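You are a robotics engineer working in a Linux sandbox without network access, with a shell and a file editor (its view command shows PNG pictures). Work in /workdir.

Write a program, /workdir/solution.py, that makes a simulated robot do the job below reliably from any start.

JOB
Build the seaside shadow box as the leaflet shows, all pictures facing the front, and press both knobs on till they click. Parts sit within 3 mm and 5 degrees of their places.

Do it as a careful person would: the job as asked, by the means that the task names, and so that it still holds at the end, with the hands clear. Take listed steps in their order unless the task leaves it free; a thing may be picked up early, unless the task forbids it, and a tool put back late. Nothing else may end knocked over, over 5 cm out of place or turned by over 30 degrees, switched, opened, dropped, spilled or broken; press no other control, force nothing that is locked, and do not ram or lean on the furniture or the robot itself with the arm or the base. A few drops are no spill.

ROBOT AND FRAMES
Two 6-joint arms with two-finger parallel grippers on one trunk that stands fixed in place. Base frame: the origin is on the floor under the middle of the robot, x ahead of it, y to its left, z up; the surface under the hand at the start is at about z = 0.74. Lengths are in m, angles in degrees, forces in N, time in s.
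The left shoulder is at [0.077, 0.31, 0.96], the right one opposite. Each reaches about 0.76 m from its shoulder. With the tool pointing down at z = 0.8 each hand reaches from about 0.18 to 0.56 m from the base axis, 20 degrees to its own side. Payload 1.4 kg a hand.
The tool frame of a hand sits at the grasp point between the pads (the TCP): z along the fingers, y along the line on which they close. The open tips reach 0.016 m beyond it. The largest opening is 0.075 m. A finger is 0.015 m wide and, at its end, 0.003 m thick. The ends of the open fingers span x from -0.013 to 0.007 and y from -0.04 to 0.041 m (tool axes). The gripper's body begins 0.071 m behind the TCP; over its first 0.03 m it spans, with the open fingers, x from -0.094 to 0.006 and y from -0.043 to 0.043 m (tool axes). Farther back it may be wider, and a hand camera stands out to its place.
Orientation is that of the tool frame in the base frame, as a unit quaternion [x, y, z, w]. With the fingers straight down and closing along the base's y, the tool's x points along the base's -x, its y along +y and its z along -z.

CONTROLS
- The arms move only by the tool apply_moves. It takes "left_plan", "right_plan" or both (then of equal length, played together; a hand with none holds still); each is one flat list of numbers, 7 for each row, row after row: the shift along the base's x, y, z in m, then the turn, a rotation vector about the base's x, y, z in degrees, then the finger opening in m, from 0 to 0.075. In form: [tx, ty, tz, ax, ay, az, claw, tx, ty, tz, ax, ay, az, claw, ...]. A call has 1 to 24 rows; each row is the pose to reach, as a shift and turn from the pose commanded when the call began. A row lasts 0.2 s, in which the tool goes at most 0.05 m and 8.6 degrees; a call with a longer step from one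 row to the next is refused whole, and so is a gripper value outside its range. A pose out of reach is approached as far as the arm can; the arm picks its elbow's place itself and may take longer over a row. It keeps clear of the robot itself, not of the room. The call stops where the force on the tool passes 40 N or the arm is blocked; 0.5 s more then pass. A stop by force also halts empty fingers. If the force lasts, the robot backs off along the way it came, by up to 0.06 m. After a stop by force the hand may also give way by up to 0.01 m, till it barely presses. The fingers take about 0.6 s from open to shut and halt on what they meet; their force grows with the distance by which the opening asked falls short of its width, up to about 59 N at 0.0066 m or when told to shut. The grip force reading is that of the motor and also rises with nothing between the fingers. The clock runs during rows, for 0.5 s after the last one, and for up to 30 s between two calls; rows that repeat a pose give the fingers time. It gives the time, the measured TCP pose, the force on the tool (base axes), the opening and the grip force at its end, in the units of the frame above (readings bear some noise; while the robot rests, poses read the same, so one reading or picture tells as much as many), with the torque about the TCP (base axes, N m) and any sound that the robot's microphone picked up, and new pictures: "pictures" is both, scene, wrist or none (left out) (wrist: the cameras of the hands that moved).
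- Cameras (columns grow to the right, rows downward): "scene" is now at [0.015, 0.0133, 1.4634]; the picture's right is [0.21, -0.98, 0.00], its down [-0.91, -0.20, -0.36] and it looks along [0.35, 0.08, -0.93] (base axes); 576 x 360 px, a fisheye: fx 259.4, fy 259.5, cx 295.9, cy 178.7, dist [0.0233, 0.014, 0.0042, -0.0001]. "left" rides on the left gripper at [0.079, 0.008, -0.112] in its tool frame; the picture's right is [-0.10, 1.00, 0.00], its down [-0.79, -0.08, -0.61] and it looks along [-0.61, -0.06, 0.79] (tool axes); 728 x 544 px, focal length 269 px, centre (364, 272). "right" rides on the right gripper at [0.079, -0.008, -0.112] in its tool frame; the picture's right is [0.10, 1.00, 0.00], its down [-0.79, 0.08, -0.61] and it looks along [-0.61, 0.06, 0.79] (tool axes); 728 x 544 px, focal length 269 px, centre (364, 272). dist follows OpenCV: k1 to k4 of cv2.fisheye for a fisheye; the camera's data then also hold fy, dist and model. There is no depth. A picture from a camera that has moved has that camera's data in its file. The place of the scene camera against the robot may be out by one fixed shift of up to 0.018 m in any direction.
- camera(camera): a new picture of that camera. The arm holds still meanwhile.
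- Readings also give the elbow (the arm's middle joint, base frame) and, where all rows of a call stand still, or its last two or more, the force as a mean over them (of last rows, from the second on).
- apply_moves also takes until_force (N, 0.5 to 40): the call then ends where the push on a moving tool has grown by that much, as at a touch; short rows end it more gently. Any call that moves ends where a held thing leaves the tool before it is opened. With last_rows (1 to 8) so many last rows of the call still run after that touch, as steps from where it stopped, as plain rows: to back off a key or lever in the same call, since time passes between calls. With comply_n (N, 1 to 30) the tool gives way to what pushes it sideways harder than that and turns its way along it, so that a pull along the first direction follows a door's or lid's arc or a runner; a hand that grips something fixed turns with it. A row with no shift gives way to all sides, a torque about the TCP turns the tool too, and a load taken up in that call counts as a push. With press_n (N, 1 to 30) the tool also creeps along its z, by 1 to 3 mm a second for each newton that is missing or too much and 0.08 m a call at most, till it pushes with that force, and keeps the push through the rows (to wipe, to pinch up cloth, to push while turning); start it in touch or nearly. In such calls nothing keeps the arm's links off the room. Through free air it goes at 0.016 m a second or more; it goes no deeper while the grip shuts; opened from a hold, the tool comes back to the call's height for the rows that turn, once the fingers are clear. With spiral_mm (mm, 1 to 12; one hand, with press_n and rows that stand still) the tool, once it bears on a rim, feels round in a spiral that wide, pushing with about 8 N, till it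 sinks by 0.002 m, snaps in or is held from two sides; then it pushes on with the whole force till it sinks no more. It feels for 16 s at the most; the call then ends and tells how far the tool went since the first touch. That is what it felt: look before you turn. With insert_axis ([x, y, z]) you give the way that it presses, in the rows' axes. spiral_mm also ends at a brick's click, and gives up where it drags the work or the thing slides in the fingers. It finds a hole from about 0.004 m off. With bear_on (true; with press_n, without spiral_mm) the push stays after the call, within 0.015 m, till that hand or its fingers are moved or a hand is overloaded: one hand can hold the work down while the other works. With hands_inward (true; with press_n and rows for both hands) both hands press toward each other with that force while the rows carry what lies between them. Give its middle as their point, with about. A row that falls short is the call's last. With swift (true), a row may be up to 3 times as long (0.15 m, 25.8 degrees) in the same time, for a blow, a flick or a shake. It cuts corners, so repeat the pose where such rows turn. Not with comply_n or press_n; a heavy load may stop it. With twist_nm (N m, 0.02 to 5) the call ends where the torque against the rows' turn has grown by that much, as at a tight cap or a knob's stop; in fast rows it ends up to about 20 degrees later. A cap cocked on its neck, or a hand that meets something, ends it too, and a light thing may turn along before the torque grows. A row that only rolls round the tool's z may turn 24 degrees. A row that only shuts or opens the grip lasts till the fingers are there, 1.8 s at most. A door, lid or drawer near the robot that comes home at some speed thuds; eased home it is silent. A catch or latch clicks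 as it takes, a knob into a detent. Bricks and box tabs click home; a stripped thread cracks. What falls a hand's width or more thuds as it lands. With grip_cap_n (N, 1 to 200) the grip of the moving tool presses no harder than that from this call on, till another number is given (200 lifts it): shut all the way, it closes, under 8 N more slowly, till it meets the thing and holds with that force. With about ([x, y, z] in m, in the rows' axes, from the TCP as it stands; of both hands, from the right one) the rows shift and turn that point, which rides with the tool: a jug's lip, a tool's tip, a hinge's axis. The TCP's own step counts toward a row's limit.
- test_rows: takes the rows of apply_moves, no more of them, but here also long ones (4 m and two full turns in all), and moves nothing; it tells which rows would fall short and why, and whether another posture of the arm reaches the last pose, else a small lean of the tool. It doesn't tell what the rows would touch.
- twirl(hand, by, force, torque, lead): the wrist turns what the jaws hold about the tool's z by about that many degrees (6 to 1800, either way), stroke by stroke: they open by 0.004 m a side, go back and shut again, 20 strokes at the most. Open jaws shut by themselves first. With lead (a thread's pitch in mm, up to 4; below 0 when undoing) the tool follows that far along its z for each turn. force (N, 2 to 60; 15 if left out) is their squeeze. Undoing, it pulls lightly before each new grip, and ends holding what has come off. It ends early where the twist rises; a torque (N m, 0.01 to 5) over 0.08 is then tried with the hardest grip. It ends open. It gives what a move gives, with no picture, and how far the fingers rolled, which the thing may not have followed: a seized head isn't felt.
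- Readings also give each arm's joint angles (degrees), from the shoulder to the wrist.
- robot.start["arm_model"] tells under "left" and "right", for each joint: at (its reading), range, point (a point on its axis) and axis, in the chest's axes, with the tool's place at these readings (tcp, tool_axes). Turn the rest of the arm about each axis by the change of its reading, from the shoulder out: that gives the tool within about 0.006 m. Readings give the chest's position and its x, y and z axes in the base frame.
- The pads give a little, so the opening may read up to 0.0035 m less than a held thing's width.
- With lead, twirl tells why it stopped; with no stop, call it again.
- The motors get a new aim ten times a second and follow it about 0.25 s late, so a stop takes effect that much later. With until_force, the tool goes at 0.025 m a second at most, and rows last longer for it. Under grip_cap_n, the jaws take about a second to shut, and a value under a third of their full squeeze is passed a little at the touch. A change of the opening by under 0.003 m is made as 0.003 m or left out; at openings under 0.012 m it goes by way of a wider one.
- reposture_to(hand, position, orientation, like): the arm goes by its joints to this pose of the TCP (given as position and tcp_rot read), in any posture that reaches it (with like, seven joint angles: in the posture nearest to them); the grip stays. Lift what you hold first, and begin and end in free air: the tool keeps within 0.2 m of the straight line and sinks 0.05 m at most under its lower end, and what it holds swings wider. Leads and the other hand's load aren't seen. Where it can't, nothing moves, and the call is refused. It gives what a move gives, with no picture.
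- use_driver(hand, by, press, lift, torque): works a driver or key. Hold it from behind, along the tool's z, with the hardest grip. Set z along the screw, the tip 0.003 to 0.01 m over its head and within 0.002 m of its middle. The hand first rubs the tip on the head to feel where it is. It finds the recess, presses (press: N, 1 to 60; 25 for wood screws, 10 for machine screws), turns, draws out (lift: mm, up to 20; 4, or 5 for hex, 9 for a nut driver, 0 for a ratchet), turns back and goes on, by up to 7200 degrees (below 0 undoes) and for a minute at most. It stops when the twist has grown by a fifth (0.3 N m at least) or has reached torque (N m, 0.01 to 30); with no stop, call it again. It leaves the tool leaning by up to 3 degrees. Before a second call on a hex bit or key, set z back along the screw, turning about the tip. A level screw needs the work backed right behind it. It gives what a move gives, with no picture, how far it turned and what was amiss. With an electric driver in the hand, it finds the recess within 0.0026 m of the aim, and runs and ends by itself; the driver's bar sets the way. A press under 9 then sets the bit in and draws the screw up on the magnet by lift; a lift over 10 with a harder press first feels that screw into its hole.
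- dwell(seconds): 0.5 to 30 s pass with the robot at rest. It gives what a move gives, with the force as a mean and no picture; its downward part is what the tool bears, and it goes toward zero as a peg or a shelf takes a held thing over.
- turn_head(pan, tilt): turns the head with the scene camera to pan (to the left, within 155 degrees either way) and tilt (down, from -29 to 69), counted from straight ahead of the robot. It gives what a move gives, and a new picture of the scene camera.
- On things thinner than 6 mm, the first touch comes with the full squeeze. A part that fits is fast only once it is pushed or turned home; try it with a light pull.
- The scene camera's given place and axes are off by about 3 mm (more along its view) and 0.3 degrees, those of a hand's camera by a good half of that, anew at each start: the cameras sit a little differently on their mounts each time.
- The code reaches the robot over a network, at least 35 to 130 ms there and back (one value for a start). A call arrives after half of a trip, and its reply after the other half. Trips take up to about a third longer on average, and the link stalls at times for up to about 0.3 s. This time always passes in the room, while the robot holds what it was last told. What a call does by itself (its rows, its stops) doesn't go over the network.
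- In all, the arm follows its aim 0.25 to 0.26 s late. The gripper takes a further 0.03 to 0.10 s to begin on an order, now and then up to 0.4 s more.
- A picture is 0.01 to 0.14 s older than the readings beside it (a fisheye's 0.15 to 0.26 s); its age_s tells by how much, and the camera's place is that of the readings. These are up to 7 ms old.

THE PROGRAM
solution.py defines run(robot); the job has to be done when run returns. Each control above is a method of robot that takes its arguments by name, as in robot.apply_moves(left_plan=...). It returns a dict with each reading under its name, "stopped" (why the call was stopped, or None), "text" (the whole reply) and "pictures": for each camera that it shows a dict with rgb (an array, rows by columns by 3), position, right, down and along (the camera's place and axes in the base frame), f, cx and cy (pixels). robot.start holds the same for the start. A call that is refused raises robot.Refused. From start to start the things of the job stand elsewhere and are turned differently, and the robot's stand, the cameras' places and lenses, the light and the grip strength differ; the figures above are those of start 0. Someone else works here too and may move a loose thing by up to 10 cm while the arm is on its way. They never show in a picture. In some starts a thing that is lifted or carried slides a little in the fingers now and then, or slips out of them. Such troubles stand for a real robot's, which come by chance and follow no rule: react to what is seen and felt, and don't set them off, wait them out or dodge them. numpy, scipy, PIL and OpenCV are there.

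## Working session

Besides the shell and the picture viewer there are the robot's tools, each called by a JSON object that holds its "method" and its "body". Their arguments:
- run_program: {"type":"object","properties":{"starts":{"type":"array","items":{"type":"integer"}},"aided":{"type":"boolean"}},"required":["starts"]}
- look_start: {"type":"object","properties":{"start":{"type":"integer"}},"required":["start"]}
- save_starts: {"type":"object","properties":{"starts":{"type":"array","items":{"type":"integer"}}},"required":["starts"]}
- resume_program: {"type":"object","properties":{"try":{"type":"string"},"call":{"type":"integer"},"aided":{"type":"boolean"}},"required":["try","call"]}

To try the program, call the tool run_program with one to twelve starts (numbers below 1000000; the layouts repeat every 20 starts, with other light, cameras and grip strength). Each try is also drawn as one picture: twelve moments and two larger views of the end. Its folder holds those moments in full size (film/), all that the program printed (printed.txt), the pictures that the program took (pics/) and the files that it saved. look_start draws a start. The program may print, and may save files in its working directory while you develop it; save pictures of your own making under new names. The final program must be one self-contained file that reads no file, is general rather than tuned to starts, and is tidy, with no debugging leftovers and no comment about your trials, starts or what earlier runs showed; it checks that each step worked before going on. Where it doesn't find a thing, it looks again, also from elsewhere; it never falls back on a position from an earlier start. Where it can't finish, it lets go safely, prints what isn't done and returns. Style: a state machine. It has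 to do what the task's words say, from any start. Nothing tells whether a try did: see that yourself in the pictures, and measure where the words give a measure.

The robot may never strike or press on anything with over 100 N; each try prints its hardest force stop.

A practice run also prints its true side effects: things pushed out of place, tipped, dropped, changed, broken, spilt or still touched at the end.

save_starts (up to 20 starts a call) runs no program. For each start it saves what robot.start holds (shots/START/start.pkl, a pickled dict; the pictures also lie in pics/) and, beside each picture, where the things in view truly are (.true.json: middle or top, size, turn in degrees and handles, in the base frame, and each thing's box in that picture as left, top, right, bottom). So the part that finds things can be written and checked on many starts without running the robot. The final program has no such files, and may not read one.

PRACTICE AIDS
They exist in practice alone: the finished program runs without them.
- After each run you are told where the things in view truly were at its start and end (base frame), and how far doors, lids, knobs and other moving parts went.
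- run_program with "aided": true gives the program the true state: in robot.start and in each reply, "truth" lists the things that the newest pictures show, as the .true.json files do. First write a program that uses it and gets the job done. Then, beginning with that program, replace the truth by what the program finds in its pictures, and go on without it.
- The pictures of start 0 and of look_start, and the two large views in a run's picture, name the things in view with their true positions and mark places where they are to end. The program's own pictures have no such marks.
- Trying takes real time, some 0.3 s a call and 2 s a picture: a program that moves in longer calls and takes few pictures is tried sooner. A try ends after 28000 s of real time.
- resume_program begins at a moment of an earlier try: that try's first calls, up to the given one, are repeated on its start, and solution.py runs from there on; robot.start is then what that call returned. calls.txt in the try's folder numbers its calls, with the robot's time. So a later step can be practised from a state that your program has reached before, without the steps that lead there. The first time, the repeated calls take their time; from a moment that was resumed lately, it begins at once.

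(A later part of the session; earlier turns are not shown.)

```bash
cd /workdir && cat src/70_plan.py
```

```text
# ---------------------------------------------------------------------------
# Planning: grips, where the box should stand, and how to drag it there
# ---------------------------------------------------------------------------
ROBOT_AND_TABLE = (Mesh().block((100, 1200), (-900, 900), (640, TABLE_Z / MM), TABLE_COLOUR)
                   .block((-100, 155), (-490, 490), (700, 865), CHARCOAL).block((-60, 50), (-50, 50), (860, 1500), CHARCOAL)
                   .block((0, 120), (240, 360), (860, 1020), CHARCOAL).block((0, 120), (-360, -240), (860, 1020), CHARCOAL))
NEIGHBOURS = Mesh().block((190, 500), (-140, 200), (0, 110), WHITE)
PICK_GAP, RELEASE_GAP, BRUSH = 18 * MM, 8.5 * MM, 3 * MM


def strain(clearance, spare, least=2.0):
    """The cost of a pose with so much clearance and so many degrees to spare; infinite if they are too few."""
    feasible = (np.asarray(clearance) > 1.5 * MM) & (spare > least)
    return np.where(feasible, 0.012 / np.maximum(clearance, MM) + 20 / np.maximum(spare, 1), np.inf)


def level_poses(x, y, yaw):
    """Poses on the table for arrays of places and headings."""
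    x, y, yaw = np.broadcast_arrays(x, y, yaw)
    poses = np.zeros(x.shape + (4, 4))
    poses[..., :3, :3] = spins(np.array([0, 0, 1.0]), np.radians(yaw))
    poses[..., 3] = np.stack([x, y, np.full(x.shape, TABLE_Z), np.ones(x.shape)], -1)
    return poses


def levelled(T):
    return level_poses(T[0, 3], T[1, 3], heading(T))


def with_load(part, held):
    """Probes of the hand and of a part that it holds at a pose."""
    return np.vstack([hand_probes(part.thickness), np.c_[apply(held, part.skin[:, :3]), part.skin[:, 3]]])


def way_in(part, tool, obstacles, held):
    """The clearance on the way down to a tool pose that seats a part, and the height at which that way starts."""
    probes, hand = with_load(part, held), hand_probes(part.thickness + RELEASE_GAP)
    height = part.entry + 0.014
    while height < 0.14 and obstacles.clearance(shift(z=height) @ tool, probes) < 0.014:
        height += 0.007
    return min(obstacles.clearance(shift(z=z) @ tool, hand) for z in np.arange(0, height, 0.02)), height


def apart(first, second):
    """The least gap between two sets of balls."""
    return (np.linalg.norm(first[:, None, :3] - second[:, :3], axis=2) - first[:, 3:] - second[:, 3]).min()


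def camera_ring():
    """Poses all round the origin from which a hand's camera sees it clear of the fingers, and how awkward each is."""
    inward = pose(matrix=np.array([[0, 0, -1], [-1, 0, 0], [0, 1, 0.0]]))
    places = [turn("z", azimuth) @ turn("y", -elevation) @ shift(x=distance) @ inward for azimuth in range(0, 360, 15)
              for elevation in (25, 35, 45, 55, 65, 77) for distance in (0.22, 0.27, 0.32, 0.39)]
    aims = list(itertools.product((0, 30, -30, 60, -60), (0, 27, -27)))
    turned = [turn("z", roll) @ turn("y", pan) @ turn("x", -13 if pan else -19) for roll, pan in aims]
    return (np.array(places)[:, None] @ turned).reshape(-1, 4, 4), np.tile(np.abs(aims) @ (1 / 150, 1 / 60), len(places))


RING, RING_COSTS = camera_ring()


class Floor:
    """How far each place on the table is from the things that stand on it."""
    CELL, CORNER = 0.004, np.array([0.0, -0.9])

    def __init__(self, items, front):
        free = np.ones((450, 250), np.uint8)
        for mesh, T in items:
            corners = (apply(T, mesh.packed().corners)[:, :2] - self.CORNER) / self.CELL
            cv2.fillConvexPoly(free, cv2.convexHull(np.rint(corners).astype(np.int32)), 0)
        free[:, :int(front / self.CELL)] = 0
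        inside = cv2.distanceTransform(1 - free, cv2.DIST_L2, 5)
        self.field = (cv2.distanceTransform(free, cv2.DIST_L2, 5) - inside) * self.CELL

    def clearance(self, thing, poses):
        """The gap round the thing's footprint at each pose."""
        ring = thing.mesh.footprint()[:, :2]
        outline = np.vstack([np.linspace(a, b, 10, endpoint=False) for a, b in zip(ring, np.roll(ring, 1, 0))])
        points = outline @ np.swapaxes(poses[..., :2, :2], -1, -2) + poses[..., None, :2, 3]
        cells = np.clip(np.rint((points - self.CORNER) / self.CELL).astype(int), 0, (249, 449))
        return self.field[cells[..., 1], cells[..., 0]].min(-1)


class Planner:
    """Chooses poses that are within reach and clear of the room."""

    def __init__(self, kit, arms):
        self.kit, self.arms, self.seatings, self.homes = kit, arms, {}, {}

    def obstacles(self, arm=None, without=()):
        """What a hand has to keep clear of; with an arm given, the other arm too."""
        items = [thing.item() for thing in self.kit.things() if thing not in without] + [(ROBOT_AND_TABLE, np.eye(4))]
        if self.homes:
            items.append((NEIGHBOURS, self.homes[self.kit.boards["right"]]))
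        for other in self.arms.values():
            if arm is not None and other is not arm:
                items += other.items() + other.links()
        return Obstacles(items)

    def front(self):
        """How near to the robot the box may come: the table's edge lies a little before the boards."""
        return max(0.18, np.mean([apply(home, (0, -0.14, 0))[0] for home in self.homes.values()]) - 0.055)

    def floor(self, mover):
        riders = self.kit.with_riders(mover)
        items = [thing.item() for thing in self.kit.things() if thing not in riders]
        return Floor(items, self.front() if mover is self.kit.box else 0)

    def opening(self, part, tool, lift):
        """The opening that leaves the most room on both sides of the fingers, on their way up from a part."""
        obstacles = self.obstacles(without=[part])

        def tightness(extra):
            hand = hand_probes(part.thickness + extra)
            outside = min(obstacles.clearance(shift(z=z) @ tool, hand) for z in np.linspace(0, lift, 4))
            return 2 / extra + 1 / max(outside, 0.1 * MM)

        return part.thickness + min((RELEASE_GAP, 12 * MM, PICK_GAP, 24 * MM), key=tightness)

    def pick_options(self, part, least=2.0, move=np.eye(4)):
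        """For each grip, the cost of taking the part (moved, if a move is given), the grip to use, and the lift."""
        arm, obstacles, options = self.arms[part.side], self.obstacles(without=[part]), []
        if part.parent is arm.tool:
            return [(0.0, inverse(part.local), 0.0)]
        shut, narrow, wide = (hand_probes(part.thickness + extra) for extra in (0, RELEASE_GAP, PICK_GAP))

        def cost_of(tools, spare):
            """Where there is little room the fingers open less, and beside a loose part they may brush a thing."""
            inner = obstacles.clearance(tools[0], shut)
            room = min(inner, *(obstacles.clearance(tool, wide) for tool in tools))
            if room > 6 * MM:
                return strain(room, spare)
            room = min(inner, *(obstacles.clearance(tool, narrow) for tool in tools))
            return min(2 + strain(room, spare), 12 + strain(room + BRUSH * (part.parent is None), spare))

        usable = {option[0] for option in self.seating(part)}
        for number, (grip, awkward) in enumerate(part.grips):
            lift = max(part.height - apply(grip, PINCH)[2], part.depth) + 0.016
            best = np.inf, grip, lift
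            for turned in part.turns * (number in usable):
                tools = [shift(z=z) @ part.pose() @ turned @ grip for z in (0, lift / 2, lift)]
                spare = arm.solve(move @ tools)[1].min()
                if spare > least:
                    best = min(best, (awkward + cost_of(tools, spare), turned @ grip, lift), key=by_first)
            options.append(best)
        return options

    def pick_costs(self, part, least=2.0, move=np.eye(4)):
        return np.array([cost for cost, _, _ in self.pick_options(part, least, move)])

    def seating(self, part):
        """For each grip and turn of the part: its number, the tool's poses in the box (down and up), and the clearance.

        A part in the hand has just the one grip, which may brush what is round it.
        """
        held = part.parent is self.arms[part.side].tool
        if held or part not in self.seatings:
            earlier = self.kit.parts[:self.kit.parts.index(part)]
            obstacles = Obstacles([(self.kit.box.mesh, np.eye(4))] + [(other.mesh, other.seat) for other in earlier])
            grips, options = [inverse(part.local)] if held else [grip for grip, _ in part.grips], []
            for (number, grip), turned in itertools.product(enumerate(grips), part.turns):
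                tool = part.seat @ turned @ grip
                clearance, height = way_in(part, tool, obstacles, inverse(grip))
                if clearance + BRUSH * held > 1.5 * MM:
                    options.append((number, np.array([tool, shift(z=height) @ tool]), clearance + BRUSH * held))
            if held:
                return options
            self.seatings[part] = options
        return self.seatings[part]

    def build_costs(self, part, picks, boxes, least):
        """The cost of building the part in, for each grip (rows) and each pose of the box (columns)."""
        costs = np.full((len(picks), len(boxes)), np.inf)
        options = sorted(self.seating(part), key=lambda option: picks[option[0]] + 0.012 / option[2])
        for number, tools, clearance in options[:48]:
            if np.isfinite(picks[number]):
                spare = self.arms[part.side].solve(boxes[:, None] @ tools)[1].min(1)
                costs[number] = np.minimum(costs[number], picks[number] + strain(clearance, spare, least))
        return costs

    def seat_option(self, part, held, brush=0.0):
        """The cost, the seat in the box and the height to start from, for a part held at a pose in the hand."""
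        arm, obstacles, best = self.arms[part.side], self.obstacles(without=[part]), (np.inf, part.seat, 0)
        for turned in part.turns:
            tool = self.kit.box.pose() @ part.seat @ turned @ inverse(held)
            if arm.solve(tool)[1] > 1:
                clearance, height = way_in(part, tool, obstacles, held)
                cost = strain(clearance + brush, arm.solve([tool, shift(z=height) @ tool])[1].min(), 1)
                best = min(best, (cost, part.seat @ turned, height), key=by_first)
        return best

    def grip_for(self, part):
        """The best (grip, lift) with which the part can be both taken and built in as things stand, or None."""
        options = self.pick_options(part)
        costs = self.build_costs(part, [cost for cost, _, _ in options], self.kit.box.pose()[None], 3)[:, 0]
        for number in np.argsort(costs)[:6]:
            _, grip, lift = options[number]
            if np.isfinite(costs[number]) and np.isfinite(self.seat_option(part, inverse(grip))[0]):
                return grip, lift
        return None

    def box_goal(self, parts, inertia=None):
        """A new pose of the box at which as many as can be of the next parts go in with ease, or None.

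        With inertia the present pose competes too, by that much cheaper, and None is given if it wins.
        """
        box, here = self.kit.box, self.kit.box.pose()
        middle = np.mean([home[1, 3] for home in self.homes.values()])
        x, y, yaw = (values.ravel() for values in np.meshgrid(
            self.front() + np.arange(0.07, 0.27, 0.01), middle + np.arange(-0.16, 0.17, 0.02), np.arange(0, 360, 7.5)))
        boxes = level_poses(x, y, yaw)
        room, behind = self.floor(box).clearance(box, boxes), Floor([self.kit.leaflet.item()], 0).clearance(box, boxes)
        effort = np.abs(wrap(yaw - heading(here))) / 60 + 8 * np.hypot(x - here[0, 3], y - here[1, 3])
        free = (room > 0.012) & (behind > 0.035)
        boxes, total = boxes[free], (effort + 0.06 / np.clip(room, MM, 0.05))[free]
        least = np.full(len(boxes), 4.5)
        if inertia is not None:
            boxes, total, least = np.vstack([boxes, [here]]), np.r_[total, -inertia], np.r_[least, 3]
        for part in parts:
            picks = self.pick_costs(part)
            if np.isinf(picks.min()):
                picks = [3 * awkward for _, awkward in part.grips]
            costs = self.build_costs(part, picks, boxes, least).min(0)
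            served = np.isfinite(costs)
            if not served.any():
                if part is parts[0]:
                    return None
                break
            boxes, total, least = boxes[served], (total + 0.4 * costs)[served], least[served]
        goal = boxes[total.argmin()]
        return None if np.array_equal(goal, here) else goal

    def board_goal(self, board, parts):
        """The nearest pose of a board at which its next part, and if can be the rest, are in easy reach; or None."""
        parts = [part for part in parts if part is parts[0] or part.parent is board]
        room = 0.1 + apply(inverse(self.homes[board]), board.pose()[:3, 3])[1]
        if self.kit.lies_on(board, parts[0].pose()[:3, 3]):
            for wanted, least, pull in itertools.product((parts, parts[:1]), (11, 7), np.arange(0.02, room, 0.01)):
                goal = board.pose() @ shift(y=-pull)
                move = goal @ inverse(board.pose())
                if all(np.isfinite(self.pick_costs(part, least, move).min()) for part in wanted):
                    return goal
        return None

    def track(self, thing, goal):
        """Level poses along which the thing slides to a goal with room around it."""
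        start, floor = thing.pose(), self.floor(thing)
        a, b, arc = start[:2, 3], goal[:2, 3], wrap(heading(goal) - heading(start))
        offsets = np.stack(np.meshgrid(*[np.arange(-0.12, 0.121, 0.02)] * 2), -1).reshape(-1, 2)
        vias, shares, best = (a + b) / 2 + offsets, np.linspace(0, 3, 37), (np.inf, None)
        ends = floor.clearance(thing, np.array([start, goal]))
        needed = np.minimum(0.025, np.minimum(ends[0] + 0.015 * shares, ends[1] + 0.015 * shares[::-1]) - 0.004)
        pull = np.interp(shares, range(4), (0, 1, 1, 0))[:, None]
        places = np.where(shares[:, None] < 1.5, a, b) * (1 - pull) + vias[:, None] * pull
        for first, second in ((0.5, 0.5), (0.25, 0.75), (0, 1), (0, 0.5), (0.5, 1), (0, 0), (1, 1)):
            yaws = heading(start) + arc * np.interp(shares, range(4), (0, first, second, 1))
            poses = level_poses(places[..., 0], places[..., 1], yaws)
            costs = (np.linalg.norm(vias - a, axis=1) + np.linalg.norm(vias - b, axis=1) + 0.1 * np.hypot(*offsets.T)
                     + 20 * np.maximum(needed - floor.clearance(thing, poses), 0).max(1))
            best = min(best, (costs.min(), poses[costs.argmin()]), key=by_first)
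        return best[1]

    def haul(self, thing, track):
        """How to drag a thing along as much of a track as can be: arm, grip, thickness, and number of poses."""
        free = [arm for arm in self.arms.values() if arm.opening > 0]
        riders = self.kit.with_riders(thing)
        holds = [(place, thickness, None, 0) for place, thickness in self.kit.handles[thing]]
        holds += [(part.local @ at(x, 0, 70), part.thickness, part, 4) for part in riders[1:]
                  if part.depth == HOLDER_DEPTH * MM for x in (0, 22, -22)]
        if self.kit.lid in riders and thing is self.kit.box:
            holds.append((self.kit.lid.local @ at(0, 0, 15), self.kit.lid.thickness, self.kit.lid, 8))
        room, best = self.obstacles(without=riders), (np.inf, None)
        for place, thickness, rider, extra in holds:
            own, hand = Obstacles([other.item() for other in riders if other is not rider]), hand_probes(thickness + PICK_GAP)
            for (grip, awkward), arm in itertools.product(grips_at(place, leans=(0, 20, -20)), free):
                angles, spare = arm.solve(track @ grip)
                spare = np.minimum.accumulate(np.minimum(spare, arm.solve(shift(z=0.035) @ track @ grip)[1]))
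                smooth = np.cumprod(np.abs(np.diff(angles, axis=0, prepend=angles[:1])).max(1) < 60) > 0
                count = int(((spare > 3) & smooth).sum())
                if count > 3 and 2 * (len(track) - count) < best[0]:
                    clearance = min([own.clearance(shift(z=z) @ thing.pose() @ grip, hand) for z in (0, 0.02)]
                                    + [room.clearance(T @ grip, hand) - 0.004 for T in track[:count:4]])
                    cost = 2 * (len(track) - count) + extra + awkward + strain(clearance, spare[count - 1])
                    best = min(best, (cost, (arm, grip, thickness, count)), key=by_first)
        return best[1]

    def viewpoints(self, arm, point, costs, company):
        """Tool poses, the best first, from which a hand's camera sees a point and its arm keeps off some balls.

        costs tells how much each place of the camera's ring is disliked.
        """
        tools = shift(*point) @ RING @ inverse(arm.camera.local)
        angles, spare = arm.solve(tools)
        costs = np.where(spare > 6, costs + RING_COSTS + 4 / np.maximum(spare, 6), np.inf)
        obstacles, hand, used = self.obstacles(), hand_probes(arm.opening), set()
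        for k in np.argsort(costs)[:np.isfinite(costs).sum()]:
            place = tuple(RING[k, :3, 3].round(3))
            if place not in used and obstacles.clearance(tools[k], hand) > 0.035:
                if apart(arm.balls(angles[k]), company) > 0.06:
                    used.add(place)
                    yield tools[k]

    def overlooks(self, arm, place, distance=0.32, steepness=0.9):
        """Tool poses from which a hand's camera looks down on a place, from about a distance and a sine of elevation."""
        distances = np.linalg.norm(RING[:, :3, 3], axis=1)
        costs = np.abs(distances - distance) / 0.05 + np.abs(RING[:, 2, 3] / distances - steepness) / 0.1
        other = next(other for other in self.arms.values() if other is not arm)
        return self.viewpoints(arm, np.add(place, (0, 0, 0.03)), costs, other.balls(other.joints.angles))

    def lookouts(self, arm, holder, part, seated):
        """Tool poses, the best first, from which a free hand's camera sees the face of a plate in the other hand.

        It is to be seen where it is, and also with the holder's tool at the pose that seats it.
        """
        tools = holder.pose(), seated
        company = np.vstack([holder.balls(angles) for angles in holder.solve(tools)[0]])
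        scenery = [thing.item() for thing in self.kit.things() if thing is not part] + holder.links()
        point = np.mean([apply(tool @ part.local, (0, 0, part.height / 2)) for tool in tools], 0)
        places = RING[:, :3, 3]
        facing = -places @ part.pose()[:3, 1] / (places ** 2).sum(1)
        costs = -2 * np.maximum(facing, -0.8 * facing) - 4 * np.minimum(arm.outward * places[:, 1], 0.05)

        def merit(tool):
            camera, areas = tool @ arm.camera.local, []
            for held in tools:
                items = [(part.mesh, held @ part.local), *hand_items(held, holder.width), *hand_items(tool, arm.width)]
                areas.append((render(items + scenery, camera, arm.lens.scaled(0.4), 1)[1] == 0).sum())
            return (areas[0] + 0.5 * areas[1]) * (1 if (camera[:3, 3] - point) @ part.pose()[:3, 1] < 0 else 0.7)

        found = [(merit(tool), tool) for tool in itertools.islice(self.viewpoints(arm, point, costs, company), 8)]
        if apart(arm.balls(arm.joints.angles), company) > 0.05:
            found.append((1.4 * merit(arm.pose()), arm.pose()))
        return [tool for merit, tool in sorted(found, key=lambda pair: -pair[0]) if merit > 0]
```

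```bash
cd /workdir && cat dev/dbg.py dev/sm.sh dev/mkres.py dev/lk.py; cat build.sh; sed -n 1,267p src/40_parts.py | grep -n "def \|^[A-Z_, ]* = " 
```

```text
# ---- development logging (not part of the final program) ----
import pickle, time, traceback
np.set_printoptions(precision=1, suppress=True, linewidth=200)
LOG = open("log.txt", "w"); SNAPS = []; CALLS = [0]; TRUTH = {}; T0 = time.time(); STATES = []
def log(*a):
    LOG.write("%4d %4.0f " % (CALLS[0], time.time() - T0) + " ".join(str(x) for x in a) + "\n"); LOG.flush()
def f3(v, k=1000, n=1): return "(" + " ".join("%.*f" % (n, x * k) for x in v) + ")"
def f6(s): return f3(s[:3]) + f3(np.degrees(s[3:]), 1)
TNAME = {"box": "shadow box frame", "surf": "surf cutout", "beach huts": "beach hut cutout", "boat": "boat cutout", "wave": "wave cutout", "pier": "pier cutout", "lighthouse": "lighthouse cutout", "big wheel": "big wheel cutout", "left side panel": "striped side panel", "right side panel": "striped side panel", "sky": "sky panel", "pane": "clear pane", "front knob": "corner knob", "back knob": "corner knob"}
def vs_truth(thing):
    c = [t for t in TRUTH.get("now", []) if t["name"] == TNAME.get(thing.name, thing.name)]
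    if not c: return ""
    k = thing.mesh.packed().corners; p = apply(thing.pose(), (k.min(0) + k.max(0)) / 2)
    t = min(c, key=lambda t: np.linalg.norm(p - t["centre"]))
    return "err" + f3(p - t["centre"], 1000, 0) + " y%.1f t%.0f/%d" % (wrap(heading(thing.pose()) - t["yaw"], 180), tilt(thing.pose()), t["tilt"])
class Spy:
    def __init__(s, robot): s.r = robot; s.start = robot.start; s.Refused = robot.Refused
    def __getattr__(s, name):
        f = getattr(s.r, name)
        def call(**k):
            rep = f(**k); CALLS[0] += 1
            if "left_contact_force" in rep: TRUTH["reply"] = {k: v for k, v in rep.items() if k != "pictures"}
            if rep.get("pictures") and "truth" in rep: TRUTH["now"] = rep["truth"]
            extra = [l for l in rep.get("text", "").split("\n") if not l.startswith(("left_", "right_", "time", "chest", "head", "left joints", "right joints", "stops so", "taken"))]
            if any(extra): log("   TEXT", extra)
            if rep.get("pictures"): TRUTH["shot"] = {c: {k: v for k, v in p.items() if k != "rgb"} for c, p in rep["pictures"].items()}
            return rep
        return call
def snapshot(job):
    b = job.belief; idx = {id(t): i for i, t in enumerate(b.things)}
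    return dict(spread=b.spread.copy(), things=[{k: (idx.get(id(v)) if k == "parent" else v) for k, v in vars(t).items() if k in ("parent", "local", "offsets", "reading", "angles", "places", "slopes")} for t in b.things],
                unknown=[idx[id(t)] for t in job.kit.unknown], eyes=[a.side for a in job.eyes], borrowed={idx[id(t)]: v for t, v in job.borrowed.items()}, holders={idx[id(p)]: p.holder for p in job.kit.parts}, fitting=job.fitting and (job.fitting.arm.side, idx[id(job.fitting.part)], idx[id(job.fitting.base)], job.fitting.seat, job.fitting.entry, job.fitting.hover), todo=[idx[id(t)] for t in job.todo], homes={idx[id(t)]: v for t, v in job.plan.homes.items()},
                arms={s: {k: v for k, v in vars(a).items() if k in ("mount", "command", "opening", "width", "sag", "friction", "clicks")} for s, a in job.arms.items()},
                job={k: v for k, v in vars(job).items() if isinstance(v, (int, float, tuple, np.ndarray, str)) or v is None}, mover=idx.get(id(job.mover)), part=idx.get(id(job.part)), pinched=[idx[id(t)] for t in job.pinched], call=CALLS[0])
def unsnap(job, s):
    b = job.belief; b.spread = s["spread"].copy()
    for t, v in zip(b.things, s["things"]):
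        vars(t).update(v); t.parent = None if v["parent"] is None else b.things[v["parent"]]
    job.eyes = [job.arms[k] for k in s["eyes"]]; job.borrowed = {b.things[i]: v for i, v in s["borrowed"].items()}
    for i, v in s["holders"].items(): b.things[i].holder = v
    f = s["fitting"]
    job.kit.unknown[:] = [b.things[i] for i in s["unknown"]]; job.todo = [b.things[i] for i in s["todo"]]
    job.plan.homes = {b.things[i]: v for i, v in s["homes"].items()}
    for k, a in job.arms.items(): vars(a).update(s["arms"][k])
    vars(job).update(s["job"]); job.mover = None if s["mover"] is None else b.things[s["mover"]]
    job.part = None if s.get("part") is None else b.things[s["part"]]; job.pinched = [b.things[i] for i in s.get("pinched", [])]
    job.fitting = f and Fitting(job.arms[f[0]], b.things[f[1]], b.things[f[2]], *f[3:])
def wrap_method(cls, name, after=None, before=None):
    f = getattr(cls, name)
    def g(self, *a, **k):
        c = before(self, *a, **k) if before else None
        r = f(self, *a, **k)
        if after: after(self, r, c, *a, **k)
        return r
    g.__name__ = name; setattr(cls, name, g)
JOB = []
def post_snap(job, view, c, *a):
    s = snapshot(job); s.update(shot=TRUTH.get("shot"), steps=[], truth=TRUTH.get("now")); SNAPS.append(s)
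wrap_method(Crew, "snap", post_snap); wrap_method(Crew, "overview", post_snap)
def relative(view, t): return inverse(view.camera.parent.pose()) @ t.pose() if view.camera.parent else t.pose()
def who(view): return "look#%d%s" % (len(SNAPS) - 1, list(SNAPS[-1]["shot"])[0][0].upper())
STUDIES = []
wrap_method(Crew, "study", lambda j, m, c, *a, **k: STUDIES.append(m))
def pre_locate(job, view, anchor, without=None):
    STUDIES.clear(); SNAPS[-1]["steps"].append(("locate", anchor.name, without and without.name)); return relative(view, anchor), view.doubt(anchor)
def post_locate(job, r, c, view, t, without=None):
    m = STUDIES[-1]
    log("  " + who(view), t.name, "" if r else "LOST", "/".join("%d:%.2f:%.2f" % (x[t].count, x[t].share, overall(x)) for x in STUDIES), "d%.1f" % c[1], f6(step_of(inverse(c[0]) @ relative(view, t))), vs_truth(t),
        "BAD:" + ",".join("%s %d:%.2f" % (o.name, x.count, x.share) for o, x in m.items() if x.missing) if any(x.missing for x in m.values()) else "")
wrap_method(Crew, "locate", post_locate, pre_locate)
def pre_spot(job, view, t):
    SNAPS[-1]["steps"].append(("spot", t.name)); return relative(view, t), view.doubt(t)
def state_of(j):
    f = j.fitting
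    return f6(step_of(inverse(f.base.pose() @ f.seat) @ f.part.pose())) if f and j.todo and f.part is j.todo[0] else ""
def post_spot(job, m, c, view, t):
    log("    spot", t.name, "%d:%.2f d%.1f" % (m.count, m.share, c[1]), f6(step_of(inverse(c[0]) @ relative(view, t))), vs_truth(t), "=>", state_of(job))
wrap_method(Crew, "spot", post_spot, pre_spot)
wrap_method(Kit, "seek", lambda s, r, c, view, thing, *a: log("  seek", thing.name, r, f3(thing.pose()[:3, 3], 1, 3), "%.0f" % heading(thing.pose()), vs_truth(thing)))
def post_settle(a, r, c, goal, point, *x, **k): log("  settle", CALLS[0] - c[0], c[1], "->", f6(a.error(goal, point)[0]))
wrap_method(Arm, "settle", post_settle, lambda a, goal, point, *x, **k: (CALLS[0], f6(a.error(goal, point)[0])))
def forces(a):
    r = TRUTH["reply"]; return "F" + f3(r.get(a.side + "_mean force", r[a.side + "_contact_force"]), 1) + " T" + f3(r[a.side + "_wrist_torque"], 1, 2)
wrap_method(Arm, "jaws", lambda a, r, c, *x, **k: log("  jaws %.1f" % (a.width * 1000), f6(step_of(inverse(c) @ a.pose())), forces(a)), lambda a, *x, **k: a.pose())
wrap_method(Arm, "push", lambda a, r, c, g, p, *x: log("   push", x, state_of(JOB[0]), forces(a)))
wrap_method(Arm, "relax", lambda a, r, c: log("   relax", state_of(JOB[0]), forces(a)))
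wrap_method(Arm, "glide", lambda a, r, c, poses, **k: log("  glide", f6(a.error(poses[-1], (0, 0, 0))[0]), "w%.1f" % (a.width * 1000), forces(a)))
wrap_method(Arm, "step_to", lambda a, r, c, *x, **k: k.get("free") is False and log("   down", state_of(JOB[0]), forces(a)))
DRIVES = []
wrap_method(Arm, "drive", lambda a, r, c, path, **k: DRIVES.append(dict(side=a.side, start=c[0], goal=path[-1], n=len(path), end=a.joints.angles, cmd=a.chain.solve(a.command)[0], sag=c[1], friction=c[2], free=k.get("free", True))), lambda a, *x, **k: (a.joints.angles, a.sag, a.friction))
wrap_method(Crew, "find_fingers", lambda j, r, c, a, v: log("  fingers", r, f6(step_of(inverse(a.mount) @ a.camera.local))))
wrap_method(Crew, "reach", lambda j, r, c, a, goal, *x: log("  reach", a.side, f3(goal[:3, 3], 1, 3), *([f6(a.error(goal, (0, 0, 0))[0]), "q", f3(a.joints.angles, 1, 0), "off", f3(a.joints.offsets, 1), "w%.1f" % (a.width * 1000)] if r else ["NO WAY"])))
wrap_method(Fitting, "lower", lambda f, r, c, o: log("  lowered", o, "h%.1f" % (f.height() * 1000)))
def pre_lean(job, view, t):
    SNAPS[-1]["steps"].append(("fit_lean", t.name))
wrap_method(Crew, "fit_lean", lambda j, r, c, v, t: log("    lean", t.name, f6(step_of(inverse(t.seat) @ t.local)), vs_truth(t)), pre_lean)
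wrap_method(Arm, "wait", lambda a, r, c: log("  wait"))
wrap_method(Arm, "tow", lambda a, r, c, track, held, sole: log("  towed", f6(step_of(inverse(track[-1]) @ a.pose() @ inverse(held)))))
def pre_state(name):
    def f(j):
        s = snapshot(j); s["state"] = name; STATES.append(s); p = j.todo[0] if j.todo else None; x = ""
        if name == "pick": x = "x%.0f lean%.0f yaw%.0f" % (apply(j.grip, PINCH)[0] * 1000, np.degrees(np.arcsin(j.grip[2, 0])), heading(j.grip))
        if name == "drag": x = "%s %s %.0f -> %s %.0f" % (j.mover.name, f3(j.mover.pose()[:2, 3], 1, 3), heading(j.mover.pose()), f3(j.goal[:2, 3], 1, 3), heading(j.goal))
        if name == "insert": x = "in hand " + f6(step_of(shift(*-PINCH) @ p.local @ j.grip @ shift(*PINCH))) + " eyes %d" % len(j.eyes)
        if name == "pick": p = j.part
        if name not in ("choose", "prepare"): log("STATE", name, p.name if p else "", x)
        if STOP_AT and (name, p.name if p else "") == STOP_AT: raise KeyboardInterrupt
    return f
STOP_AT = None; RESUME = None
for n in [n for n in "survey calibrate choose arrange prepare make_way drag pick carry put_back insert press poke release inspect review straighten tidy give_up recover".split() if hasattr(Job, n)]:
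    wrap_method(Job, n, None, pre_state(n))
_init = Trouble.__init__
def _t(self, *a): _init(self, *a); log("TROUBLE", *a)
Trouble.__init__ = _t
def run(robot):
    spy = Spy(robot)
    if RESUME:
        spy.start = pickle.loads(__import__("base64").b64decode(RESUME))["start"]
        for p in spy.start["pictures"].values(): p["rgb"] = np.zeros((544, 728, 3), np.uint8)
    job = Job(spy); JOB.append(job)
    try:
        if RESUME:
            s = pickle.loads(__import__("base64").b64decode(RESUME)); unsnap(job, s); CALLS[0] = s["call"]
            job.survey = lambda: getattr(job, s["state"])
        job.run()
    except KeyboardInterrupt: pass
    except Exception: log(traceback.format_exc()); print(traceback.format_exc()[-600:])
    finally:
        log("END todo", [p.name for p in job.todo]); print("left:", len(job.todo), "real %.0f s" % (time.time() - T0))
        pickle.dump(dict(drives=DRIVES, looks=SNAPS, states=STATES, start={k: v for k, v in spy.start.items() if k != "pictures"}), open("snaps.pkl", "wb"))
#!/bin/bash
# summary of runs: sm.sh 018
for d in runs/$1_start*; do echo "== $d"; grep -E "STATE insert|STATE drag|lowered|TROUBLE|TEXT|Traceback" $d/log.txt | awk '{ if ($3=="STATE" && $4=="insert") printf "; %s%s:", $5, ($6=="in"?"":substr($6,1,1)); else if ($3=="STATE") printf " [drag]"; else if ($3=="lowered") printf " %s", substr($NF,2); else if ($3=="TROUBLE") printf " !T@%s", $1; else if ($3=="TEXT") printf " %s", (index($0,"snap")?"snap":"txt@" $1); else printf " CRASH"}'; echo; tail -1 $d/log.txt; done
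"""usage: mkres.py RUN CALL [STATE] : writes /tmp/res.py that resumes from the state logged at that call"""
import sys,pickle,glob,base64,json
d=glob.glob(f'/workdir/runs/*{sys.argv[1]}')[-1];S=pickle.load(open(d+'/snaps.pkl','rb'))
s=[s for s in S['states'] if s['call']==int(sys.argv[2])];print([x['state'] for x in s]);s=s[-1]
if len(sys.argv)>3: s['state']=sys.argv[3]
s['start']=dict(S['start'],pictures={c:json.load(open(f'{d}/pics/000_{c}.json')) for c in('left','right')})
open('/tmp/res.py','w').write('RESUME = %r\n'%base64.b64encode(pickle.dumps(s)).decode())
"""usage: lk.py RUN LOOK[,LOOK..] [crop x0,y0,x1,y1] : picture beside overlay after refit"""
exec(open('/workdir/dev/load.py').read())
import json
from PIL import Image
_d=open('/workdir/dev/dbg.py').read()
exec(_d[_d.index('def f3'):_d.index('TNAME')]);exec(_d[_d.index('def unsnap'):_d.index('def wrap_method')])
class R0:
    def __init__(s,start): s.start=start
def open_run(run):
    d=glob.glob(f'/workdir/runs/*{run}')[-1];S=pickle.load(open(d+'/snaps.pkl','rb'))
    st=dict(S['start']);st['pictures']={c:dict(json.load(open(f'{d}/pics/000_{c}.json')),rgb=np.zeros((544,728,3),np.uint8)) for c in('left','right')}
    S['files']=sorted((f for f in glob.glob(d+'/pics/*.png') if '/000_' not in f),key=lambda f:int(os.path.basename(f).split('_')[0]))
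    assert len(S['files'])==len(S['looks']),(len(S['files']),len(S['looks']))
    return Job(R0(st)),S
def get_view(job,S,n):
    s=S['looks'][n];unsnap(job,s);side,c=list(s['shot'].items())[0]
    fs=[S['files'][n]]
    c=dict(c,rgb=np.array(Image.open(fs[0]).convert('RGB')))
    N={t.name:t for t in job.belief.things};N[None]=None;main=[(x[0],[N[n] for n in x[1:]]) for x in s['steps']]
    if side=='scene': return View(job.belief,overhead_picture(c)[0],job.head),main
    return View(job.belief,hand_picture(c),job.arms[side].camera,job.screens),main
if __name__=='__main__':
    job,S=open_run(sys.argv[1]);rows=[]
    box=[int(x) for x in sys.argv[3].split(',')] if len(sys.argv)>3 else [200,130,530,420]
    for n in map(int,sys.argv[2].split(',')):
        v,main=get_view(job,S,n);m=[getattr(job,f)(v,*a) for f,a in main];print(n,[vars(x) if isinstance(x,Match) else x for x in m])
        k=min(3,760/(box[2]-box[0]));o=overlay(v.picture,v.camera.pose(),[t.item() for t in job.kit.things()]+v.screens(),k)
        raw=cv2.resize(v.picture.rgb,o.shape[1::-1],interpolation=cv2.INTER_CUBIC);sl=np.s_[int(box[1]*k):int(box[3]*k),int(box[0]*k):int(box[2]*k)]
        rows.append(np.hstack([raw[sl],o[sl]]))
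    Image.fromarray(np.vstack(rows)).save('/workdir/v/a.png')
#!/bin/bash
# usage: build.sh [extra dev files]
cd /workdir; cat src/*.py "$@" > solution.py; python3 -m py_compile solution.py && wc -l solution.py
4:TABLE_Z = 0.74
5:BOARD_TOP, FLOOR_TOP, POST_TOP, PIN_TOP, LID_THICKNESS, SOCKET_DEPTH = 7.0, 12.0, 103.0, 118.5, 5.8, 8.6
6:PINS = (np.array([-80.5, -54.5]), np.array([80.5, 54.5]))
8:TABLE_COLOUR, SAND, SEA, BEECH = (200, 172, 130), (200, 182, 124), (72, 142, 190), (205, 172, 122)
9:WALNUT, WALNUT_TOP, PLYWOOD, SLATE = (128, 82, 54), (158, 110, 80), (165, 118, 88), (104, 108, 112)
10:WHITE, RED, YELLOW, GREEN = (235, 230, 222), (180, 42, 44), (220, 175, 45), (80, 150, 70)
11:PALE_BLUE, TEAL, NAVY, CHARCOAL = (170, 205, 225), (85, 165, 165), (35, 85, 150), (62, 62, 64)
14:def rectangle(x0, x1, z0, z1):
18:def stroke(a, b, width):
24:def plate(pieces, paint=(), edge=PLYWOOD, back=BEECH):
35:def tab(length, colour=PLYWOOD, height=9.5):
39:def breakers(length, count, top, drop, colour, foam, tab_length):
50:def huts_mesh():
60:def boat_mesh():
68:def pier_mesh():
76:def lighthouse_mesh():
77:    def band(z0, z1):
87:def wheel_mesh():
96:def side_mesh():
101:def sky_mesh():
106:def pane_mesh():
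118:def add_socket(mesh, x, y, z, length, height, colour, floor, slot=4.7, wall=3.0, lead=1.0):
119:    def ring(grow, level):
132:def post_mesh():
151:CUTOUTS = {
160:SIDE_HOLDERS, SKY_HOLDER, PANE_HOLDER, RAILS = ((66, 85), (-66, 85)), (-30, 115), (-30, 60), (-108, 48)
161:HOLDER_DEPTH = 12.0
164:def box_mesh():
177:def board_mesh(holders, rails=()):
186:def lid_mesh():
197:def knob_mesh():
201:def leaflet_mesh():
213:FINGER_TIP = 16 * MM
215:FINGER_PROFILE = np.array([(15.7, -3.8, 2.8), (9.2, -12, 3.9), (-0.8, -21.6, 5.5), (-12.8, -31.5, 7.9),
218:MIRROR = pose(matrix=np.diag([1.0, -1.0, 1.0]))
219:DOWN = pose(matrix=np.diag([-1.0, 1.0, -1.0]))
222:def finger_rings(heights):
231:def finger_mesh():
239:FINGER = finger_mesh()
240:CARRIAGE = Mesh().block((-94, 8), (-28, 29), (-72, -53), CHARCOAL)
241:PALM = (Mesh().block((-94, 7), (-50, 50), (-100, -62), CHARCOAL).drum(-44, 0, (-200, -100), (34, 34), CHARCOAL)
245:def hand_items(T, width):
250:def finger_probes():
258:FINGER_PROBES = finger_probes()
261:def hand_probes(width):
```

```bash
cd /workdir && grep -n "STATE\|TROUBLE" runs/024_start18/log.txt | sed -n '/pick sky/,$p' | head -20; awk '/STATE carry sky/{f=1} f' runs/024_start18/log.txt | head -90 | cut -c1-190
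```

```text
447: 341  884 STATE pick sky x0 lean-15 yaw180
456: 350  903 STATE carry sky 
464: 358  942 STATE insert sky in hand (0.6 -0.0 -0.8)(0.9 0.1 0.1) eyes 2
528: 419 1114 TROUBLE the box is not in sight
529: 419 1114 STATE recover sky 
533: 422 1128 STATE survey sky 
542: 432 1224 STATE carry sky 
549: 437 1267 TROUBLE the box is not in sight
550: 437 1267 STATE recover sky 
553: 439 1280 STATE survey sky 
564: 448 1378 STATE carry sky 
571: 453 1409 TROUBLE the box is not in sight
572: 453 1409 STATE recover sky 
575: 455 1415 STATE survey sky 
581: 460 1446 STATE carry sky 
588: 464 1471 TROUBLE the box is not in sight
589: 464 1471 STATE recover sky 
592: 466 1481 STATE survey sky 
596: 469 1503 STATE carry sky 
603: 473 1528 TROUBLE the box is not in sight
 350  903 STATE carry sky 
 350  903   reach right (0.300 0.004 0.967) NO WAY
 352  918   reach left (0.186 0.480 0.990) (-0.3 -0.1 -3.0)(0.1 0.6 -0.3) q (-57 -3 104 75 89 -2) off (-0.0 0.2 -0.0 2.8 0.5 0.0) w22.1
 354  929   reach right (0.300 0.004 0.967) (-0.2 -2.1 0.6)(0.1 -0.4 0.1) q (50 28 72 77 102 57) off (-0.0 -0.6 0.4 -4.8 0.4 -0.5) w3.1
 355  930   look#103R box  500:0.93:0.91 d3.0 (0.0 2.8 1.5)(0.6 0.3 0.2) err(-0 -5 0) y-0.1 t0/0 
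 357  941   reach left (0.353 0.158 0.892) (-0.3 -0.6 0.2)(-0.3 0.1 0.0) q (12 23 101 56 58 -13) off (-0.0 0.2 -0.0 2.8 0.5 0.0) w22.1
 358  942   look#104L box  500:0.89:0.82 d3.0 (-5.2 -0.7 -0.8)(0.2 0.7 -0.3) err(-0 -5 0) y-0.1 t0/0 BAD:pier 144:0.26
 358  942     spot sky 500:0.82 d9.8 (-0.2 -1.2 0.7)(-0.8 -0.3 -0.4) err(1 -5 -1) y-0.7 t2/1 => (-0.9 -0.8 127.9)(-1.6 -0.2 -0.6)
 358  942 STATE insert sky in hand (0.6 -0.0 -0.8)(0.9 0.1 0.1) eyes 2
 359  945   settle 1 (1.1 0.7 -1.9)(1.6 0.2 0.6) -> (-0.0 -0.2 -0.1)(0.1 -0.2 0.3)
 360  948   glide (-0.8 -0.6 -1.9)(-0.2 -0.1 0.0) w3.1 F(0.3 1.5 -0.2) T(0.00 0.00 -0.05)
 361  950   settle 1 (-0.7 -0.9 -2.9)(-0.2 -0.1 0.0) -> (0.6 0.8 1.7)(0.4 -0.4 -0.0)
 362  951   look#105L box  500:0.86:0.80 d0.2 (0.0 -0.0 -0.0)(-0.0 -0.0 -0.0) err(-0 -5 0) y-0.1 t0/0 BAD:pier 142:0.30
 362  951     spot sky 500:0.75 d1.4 (-0.6 -0.6 -0.4)(-0.0 0.0 0.1) err(1 -5 -1) y0.1 t1/0 => (-1.1 -1.5 93.9)(-0.4 0.5 0.2)
 363  953   look#106R box  500:0.94:0.87 d0.8 (0.2 -0.7 -0.2)(0.0 0.1 -0.2) err(-0 -5 0) y-0.1 t0/0 BAD:left side panel 83:0.23
 363  953     spot sky 500:0.97 d0.9 (0.1 0.8 -0.1)(0.7 0.0 0.1) err(1 -5 -2) y0.4 t0/0 => (-1.1 -1.0 93.4)(0.0 0.4 0.5)
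 369  961   settle 6 (1.2 0.8 1.6)(-0.0 -0.4 -0.5) -> (-1.0 -1.2 -0.8)(-0.4 0.3 0.1)
 370  963    down (1.0 -0.6 88.3)(-0.3 0.1 -0.1) F(0.2 0.1 1.0) T(-0.01 -0.02 0.00)
 371  973    push (2, 0.6) (-0.2 -0.3 80.3)(-0.3 0.4 -0.1) F(1.3 1.4 0.6) T(0.05 0.03 -0.03)
 372  974    down (0.6 0.1 66.5)(0.2 0.2 -0.1) F(-0.2 1.6 0.5) T(-0.05 0.01 -0.03)
 373  976    down (-0.4 0.2 50.2)(-0.8 0.9 -0.1) F(-1.9 -0.8 -0.7) T(-0.01 0.00 0.02)
 374  978    down (0.8 0.5 36.4)(-0.2 0.3 -0.1) F(0.7 0.3 0.1) T(-0.01 0.03 -0.03)
 375  980    down (1.0 1.5 21.4)(0.8 -0.2 -0.1) F(0.9 0.9 -0.5) T(-0.03 0.01 -0.05)
 376  982    down (-0.3 0.8 4.4)(-0.2 0.5 -0.1) F(-0.7 -2.2 0.1) T(0.03 0.01 0.00)
 377  984    down (-1.0 1.5 0.3)(-0.4 0.6 -0.1) F(-3.7 -3.3 2.4) T(0.03 -0.18 0.03)
 378  986    relax (-0.9 1.4 0.7)(-0.4 0.6 -0.1) F(-1.9 -1.8 0.2) T(0.04 -0.11 0.01)
 378  986   lowered (0, 0) h0.7
 379  987   look#107L box  500:0.75:0.83 d1.1 (0.3 -0.2 0.0)(0.0 0.0 0.0) err(0 -5 0) y-0.1 t0/0 BAD:lighthouse 35:0.19
 379  987     spot sky 423:0.70 d2.1 (0.2 4.4 0.3)(2.4 -0.1 0.5) err(0 -1 -0) y0.3 t2/1 => (-0.9 5.9 1.0)(2.0 0.5 0.4)
 380  989   look#108R box  500:0.92:0.80 d2.0 (-1.0 4.0 0.7)(0.6 0.2 0.1) err(0 -5 0) y-0.2 t0/0 BAD:beach huts 367:0.18
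 380  989     spot sky 59:0.17 d1.1 (0.0 0.0 0.0)(-0.0 0.0 -0.0) err(0 -3 -2) y0.6 t3/1 => (-0.3 3.2 -0.5)(2.6 0.5 0.7)
 381 1000   glide (-0.5 0.7 -0.1)(-0.0 -0.2 0.1) w3.1 F(0.5 1.8 0.1) T(0.01 0.01 0.00)
 382 1002   settle 1 (0.1 -2.6 -1.8)(-2.7 -0.7 -0.6) -> (-0.7 1.2 -1.0)(0.0 0.1 -0.2)
 383 1003   look#109L box  500:0.94:0.81 d0.2 (-0.0 -0.0 0.0)(-0.0 -0.0 -0.0) err(1 -5 0) y-0.2 t0/0 BAD:pier 141:0.28
 383 1003     spot sky 500:0.75 d2.0 (0.4 -3.2 -0.7)(-1.0 -0.1 0.3) err(0 -6 -2) y1.3 t1/3 => (1.2 -4.5 96.2)(-1.1 -0.2 0.4)
 384 1004   look#110R box  500:0.90:0.87 d1.0 (0.4 -4.2 0.6)(-0.6 -0.0 0.4) err(1 -5 0) y-0.1 t0/0 
 384 1004     spot sky 364:0.15 d0.8 (0.0 0.0 0.0)(0.0 0.0 -0.0) err(1 -4 -2) y1.1 t1/3 => (1.2 -2.2 95.8)(-0.8 -0.2 0.2)
 390 1014   settle 6 (-1.1 2.0 -0.8)(0.8 0.2 -0.2) -> (0.3 0.8 0.3)(0.3 -0.2 -0.0)
 391 1015    down (0.5 0.3 90.3)(-0.6 0.2 0.1) F(-2.0 -2.8 0.9) T(0.02 -0.07 -0.03)
 392 1024    push (2, 0.6) (1.1 -0.6 89.3)(-0.2 -0.3 0.1) F(0.1 0.3 3.3) T(-0.03 -0.18 0.05)
 393 1034    push (2, 1.3) (0.4 0.6 83.8)(-0.3 -0.0 0.1) F(-0.2 -0.9 -0.6) T(0.03 -0.06 0.05)
 394 1036    down (1.0 1.3 72.5)(0.2 -0.3 0.2) F(0.6 1.5 0.1) T(0.04 0.01 0.07)
 395 1037    down (0.6 1.7 64.4)(-0.4 0.1 0.2) F(-1.4 -1.2 1.8) T(0.08 0.00 0.04)
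 396 1039    down (0.7 2.0 54.0)(0.3 -0.3 0.2) F(1.6 1.4 1.5) T(0.11 -0.01 0.10)
 397 1041    down (0.9 2.6 45.1)(-0.4 0.1 0.1) F(-1.7 -1.8 1.6) T(0.09 0.01 0.06)
 398 1043    down (1.5 2.6 35.3)(0.2 -0.3 0.1) F(1.7 3.8 2.7) T(0.13 0.00 0.06)
 399 1045    down (0.7 2.9 24.3)(-0.4 0.2 0.3) F(-1.2 -2.6 1.0) T(0.15 -0.05 0.00)
 400 1047    down (0.4 2.8 11.9)(0.4 -0.2 0.2) F(1.1 1.3 1.1) T(0.12 0.01 0.08)
 401 1049    down (0.2 2.6 10.8)(0.1 -0.1 0.2) F(-1.7 -2.4 0.5) T(0.21 0.00 0.04)
 402 1053    push (3, 0.0) (0.1 1.6 8.3)(0.0 0.1 0.1) F(-0.1 -0.3 2.1) T(0.16 -0.05 0.00)
 403 1055    down (0.3 2.5 4.5)(0.0 0.2 0.1) F(-1.7 -2.2 1.5) T(0.17 -0.04 0.06)
 404 1057    down (0.4 2.4 1.2)(-0.2 0.2 0.1) F(-1.2 -2.9 1.0) T(0.18 -0.02 0.07)
 405 1059    down (0.4 2.8 0.5)(-0.2 0.2 0.1) F(-1.5 -1.3 2.2) T(0.15 -0.02 0.04)
 406 1063    push (3, 0.0) (-0.2 2.4 -0.4)(0.3 -0.0 0.1) F(1.9 1.3 4.9) T(0.17 0.08 0.04)
 407 1065    relax (-0.5 3.0 -0.3)(0.4 0.1 0.2) F(0.3 0.8 0.5) T(0.18 0.01 0.04)
 407 1065   lowered (0, 0) h-0.3
 408 1067   look#111L box  500:0.71:0.79 d1.1 (0.2 0.6 0.0)(-0.0 -0.0 0.0) err(1 -5 -1) y-0.1 t0/1 BAD:lighthouse 33:0.04
 408 1067     spot sky 276:0.74 d2.1 (0.4 2.8 -0.4)(1.4 -0.3 0.3) err(0 -1 -1) y0.4 t2/2 => (-0.3 5.2 -0.7)(1.8 -0.2 0.4)
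 409 1068   look#112R box  500:0.72:0.58 d2.2 (-0.6 2.4 0.8)(-0.1 0.1 -0.1) err(1 -5 -1) y-0.1 t0/1 BAD:beach huts 359:0.18,pier 381:0.34,big wheel 342:0.25,top frame 500:0.25
 409 1068     spot sky 43:0.21 d1.2 (0.0 0.0 0.0)(0.0 0.0 -0.0) err(0 -3 -3) y0.6 t2/2 => (0.2 3.2 -2.1)(2.3 -0.3 0.7)
 410 1079   glide (-0.0 -0.8 8.6)(0.5 -0.8 0.2) w3.1 F(-0.2 -1.0 -5.5) T(0.19 -0.01 0.02)
 413 1085   settle 3 (1.0 -3.2 7.2)(-1.8 -0.6 -0.5) -> (0.9 -1.1 4.0)(-0.1 -0.5 0.0)
 414 1089   seek box False (0.296 -0.051 0.741) -7 err(3 -4 -61) y0.9 t0/3
 414 1089   look#113L box LOST 500:0.08:0.33/500:0.16:0.33 d0.3 (0.0 0.0 0.0)(0.0 0.0 -0.0) err(3 -4 -61) y0.9 t0/3 BAD:box 500:0.16,beach huts 41:0.14,wave 21:0.01,pier 146:0.04,lighthouse 
 415 1094   wait
 416 1097   seek box False (0.296 -0.051 0.741) -7 err(3 -4 -61) y0.9 t0/3
 416 1097   look#114L box LOST 500:0.08:0.33/500:0.15:0.34 d0.3 (0.0 0.0 0.0)(0.0 0.0 -0.0) err(3 -4 -61) y0.9 t0/3 BAD:box 500:0.15,beach huts 39:0.18,wave 23:0.02,pier 141:0.04,lighthouse 
 417 1105   seek box False (0.296 -0.051 0.741) -7 err(3 -4 -61) y0.9 t0/3
 417 1105   look#115R box LOST 500:0.07:0.38/500:0.08:0.39 d1.9 (0.0 0.0 0.0)(-0.0 0.0 -0.0) err(3 -4 -61) y0.9 t0/3 BAD:box 500:0.08,surf 439:0.10,beach huts 305:0.26,boat 132:0.16,wave 474
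 418 1111   wait
 419 1114   seek box False (0.296 -0.051 0.741) -7 err(3 -4 -61) y0.9 t0/3
 419 1114   look#116R box LOST 500:0.08:0.38/500:0.07:0.38 d1.9 (0.0 0.0 0.0)(-0.0 0.0 -0.0) err(3 -4 -61) y0.9 t0/3 BAD:box 500:0.07,surf 434:0.07,beach huts 306:0.23,boat 133:0.18,wave 478
 419 1114 TROUBLE the box is not in sight
 419 1114 STATE recover sky 
 420 1120   jaws 22.1 (-0.4 -0.5 0.2)(-0.1 -0.0 0.1) F(-0.7 0.0 -0.1) T(0.01 0.03 0.00)
 421 1123   jaws 3.1 (-0.2 0.4 -0.3)(-0.1 -0.1 0.1) F(1.4 1.3 -4.0) T(0.19 0.02 -0.01)
 422 1128   glide (-0.2 -0.4 1.8)(-0.1 -0.0 0.1) w3.1 F(-3.0 -3.8 -6.7) T(0.20 -0.04 -0.03)
 422 1128 STATE survey sky 
 424 1141   reach left (0.186 0.480 0.990) (1.0 1.7 0.3)(-0.1 -0.0 0.3) q (-57 -3 105 75 90 -2) off (-0.1 0.2 -0.1 2.5 0.5 -0.0) w22.1
 426 1158   reach right (0.186 -0.480 0.990) (-2.2 -2.1 -1.6)(-0.4 1.5 -0.1) q (-51 -1 103 81 89 4) off (0.0 -0.4 0.5 -4.9 0.7 -0.4) w3.1
 427 1165   seek box False (0.296 -0.051 0.741) -7 err(158 444 -115) y46.9 t0/13
 428 1180   seek box False (0.296 -0.051 0.741) -7 err(159 443 -115) y46.9 t0/13
 429 1193   seek box False (0.296 -0.051 0.741) -7 err(159 443 -114) y46.9 t0/13
 430 1205   seek box False (0.296 -0.051 0.741) -7 err(159 443 -114) y46.9 t0/13
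 431 1221   reach left (0.354 0.298 0.961) (0.0 1.5 0.3)(0.3 -0.1 -0.1) q (-1 6 101 64 89 5) off (-0.1 0.2 -0.1 2.5 0.5 -0.0) w22.1
 432 1224   seek box True (0.437 -0.292 0.740) 95 err(300 202 -114) y-31.3 t0/13
 432 1224 STATE carry sky 
 434 1249   reach right (0.380 -0.299 0.966) (4.9 -33.7 6.7)(-8.4 -1.2 0.9) q (0 12 95 83 76 -92) off (0.1 -0.4 0.5 -4.9 0.7 -0.4) w3.1
 435 1253   seek box False (0.437 -0.292 0.740) 95 err(45 5 -78) y1.7 t0/7
 435 1253   look#122R box LOST 500:0.16:0.19/500:0.16:0.19 d11.7 (0.0 0.0 0.0)(-0.0 -0.0 0.0) err(45 5 -78) y1.7 t0/7 BAD:box 500:0.16,panel board 500:0.22,surf 412:0.14,beach huts 115:0.13,
```

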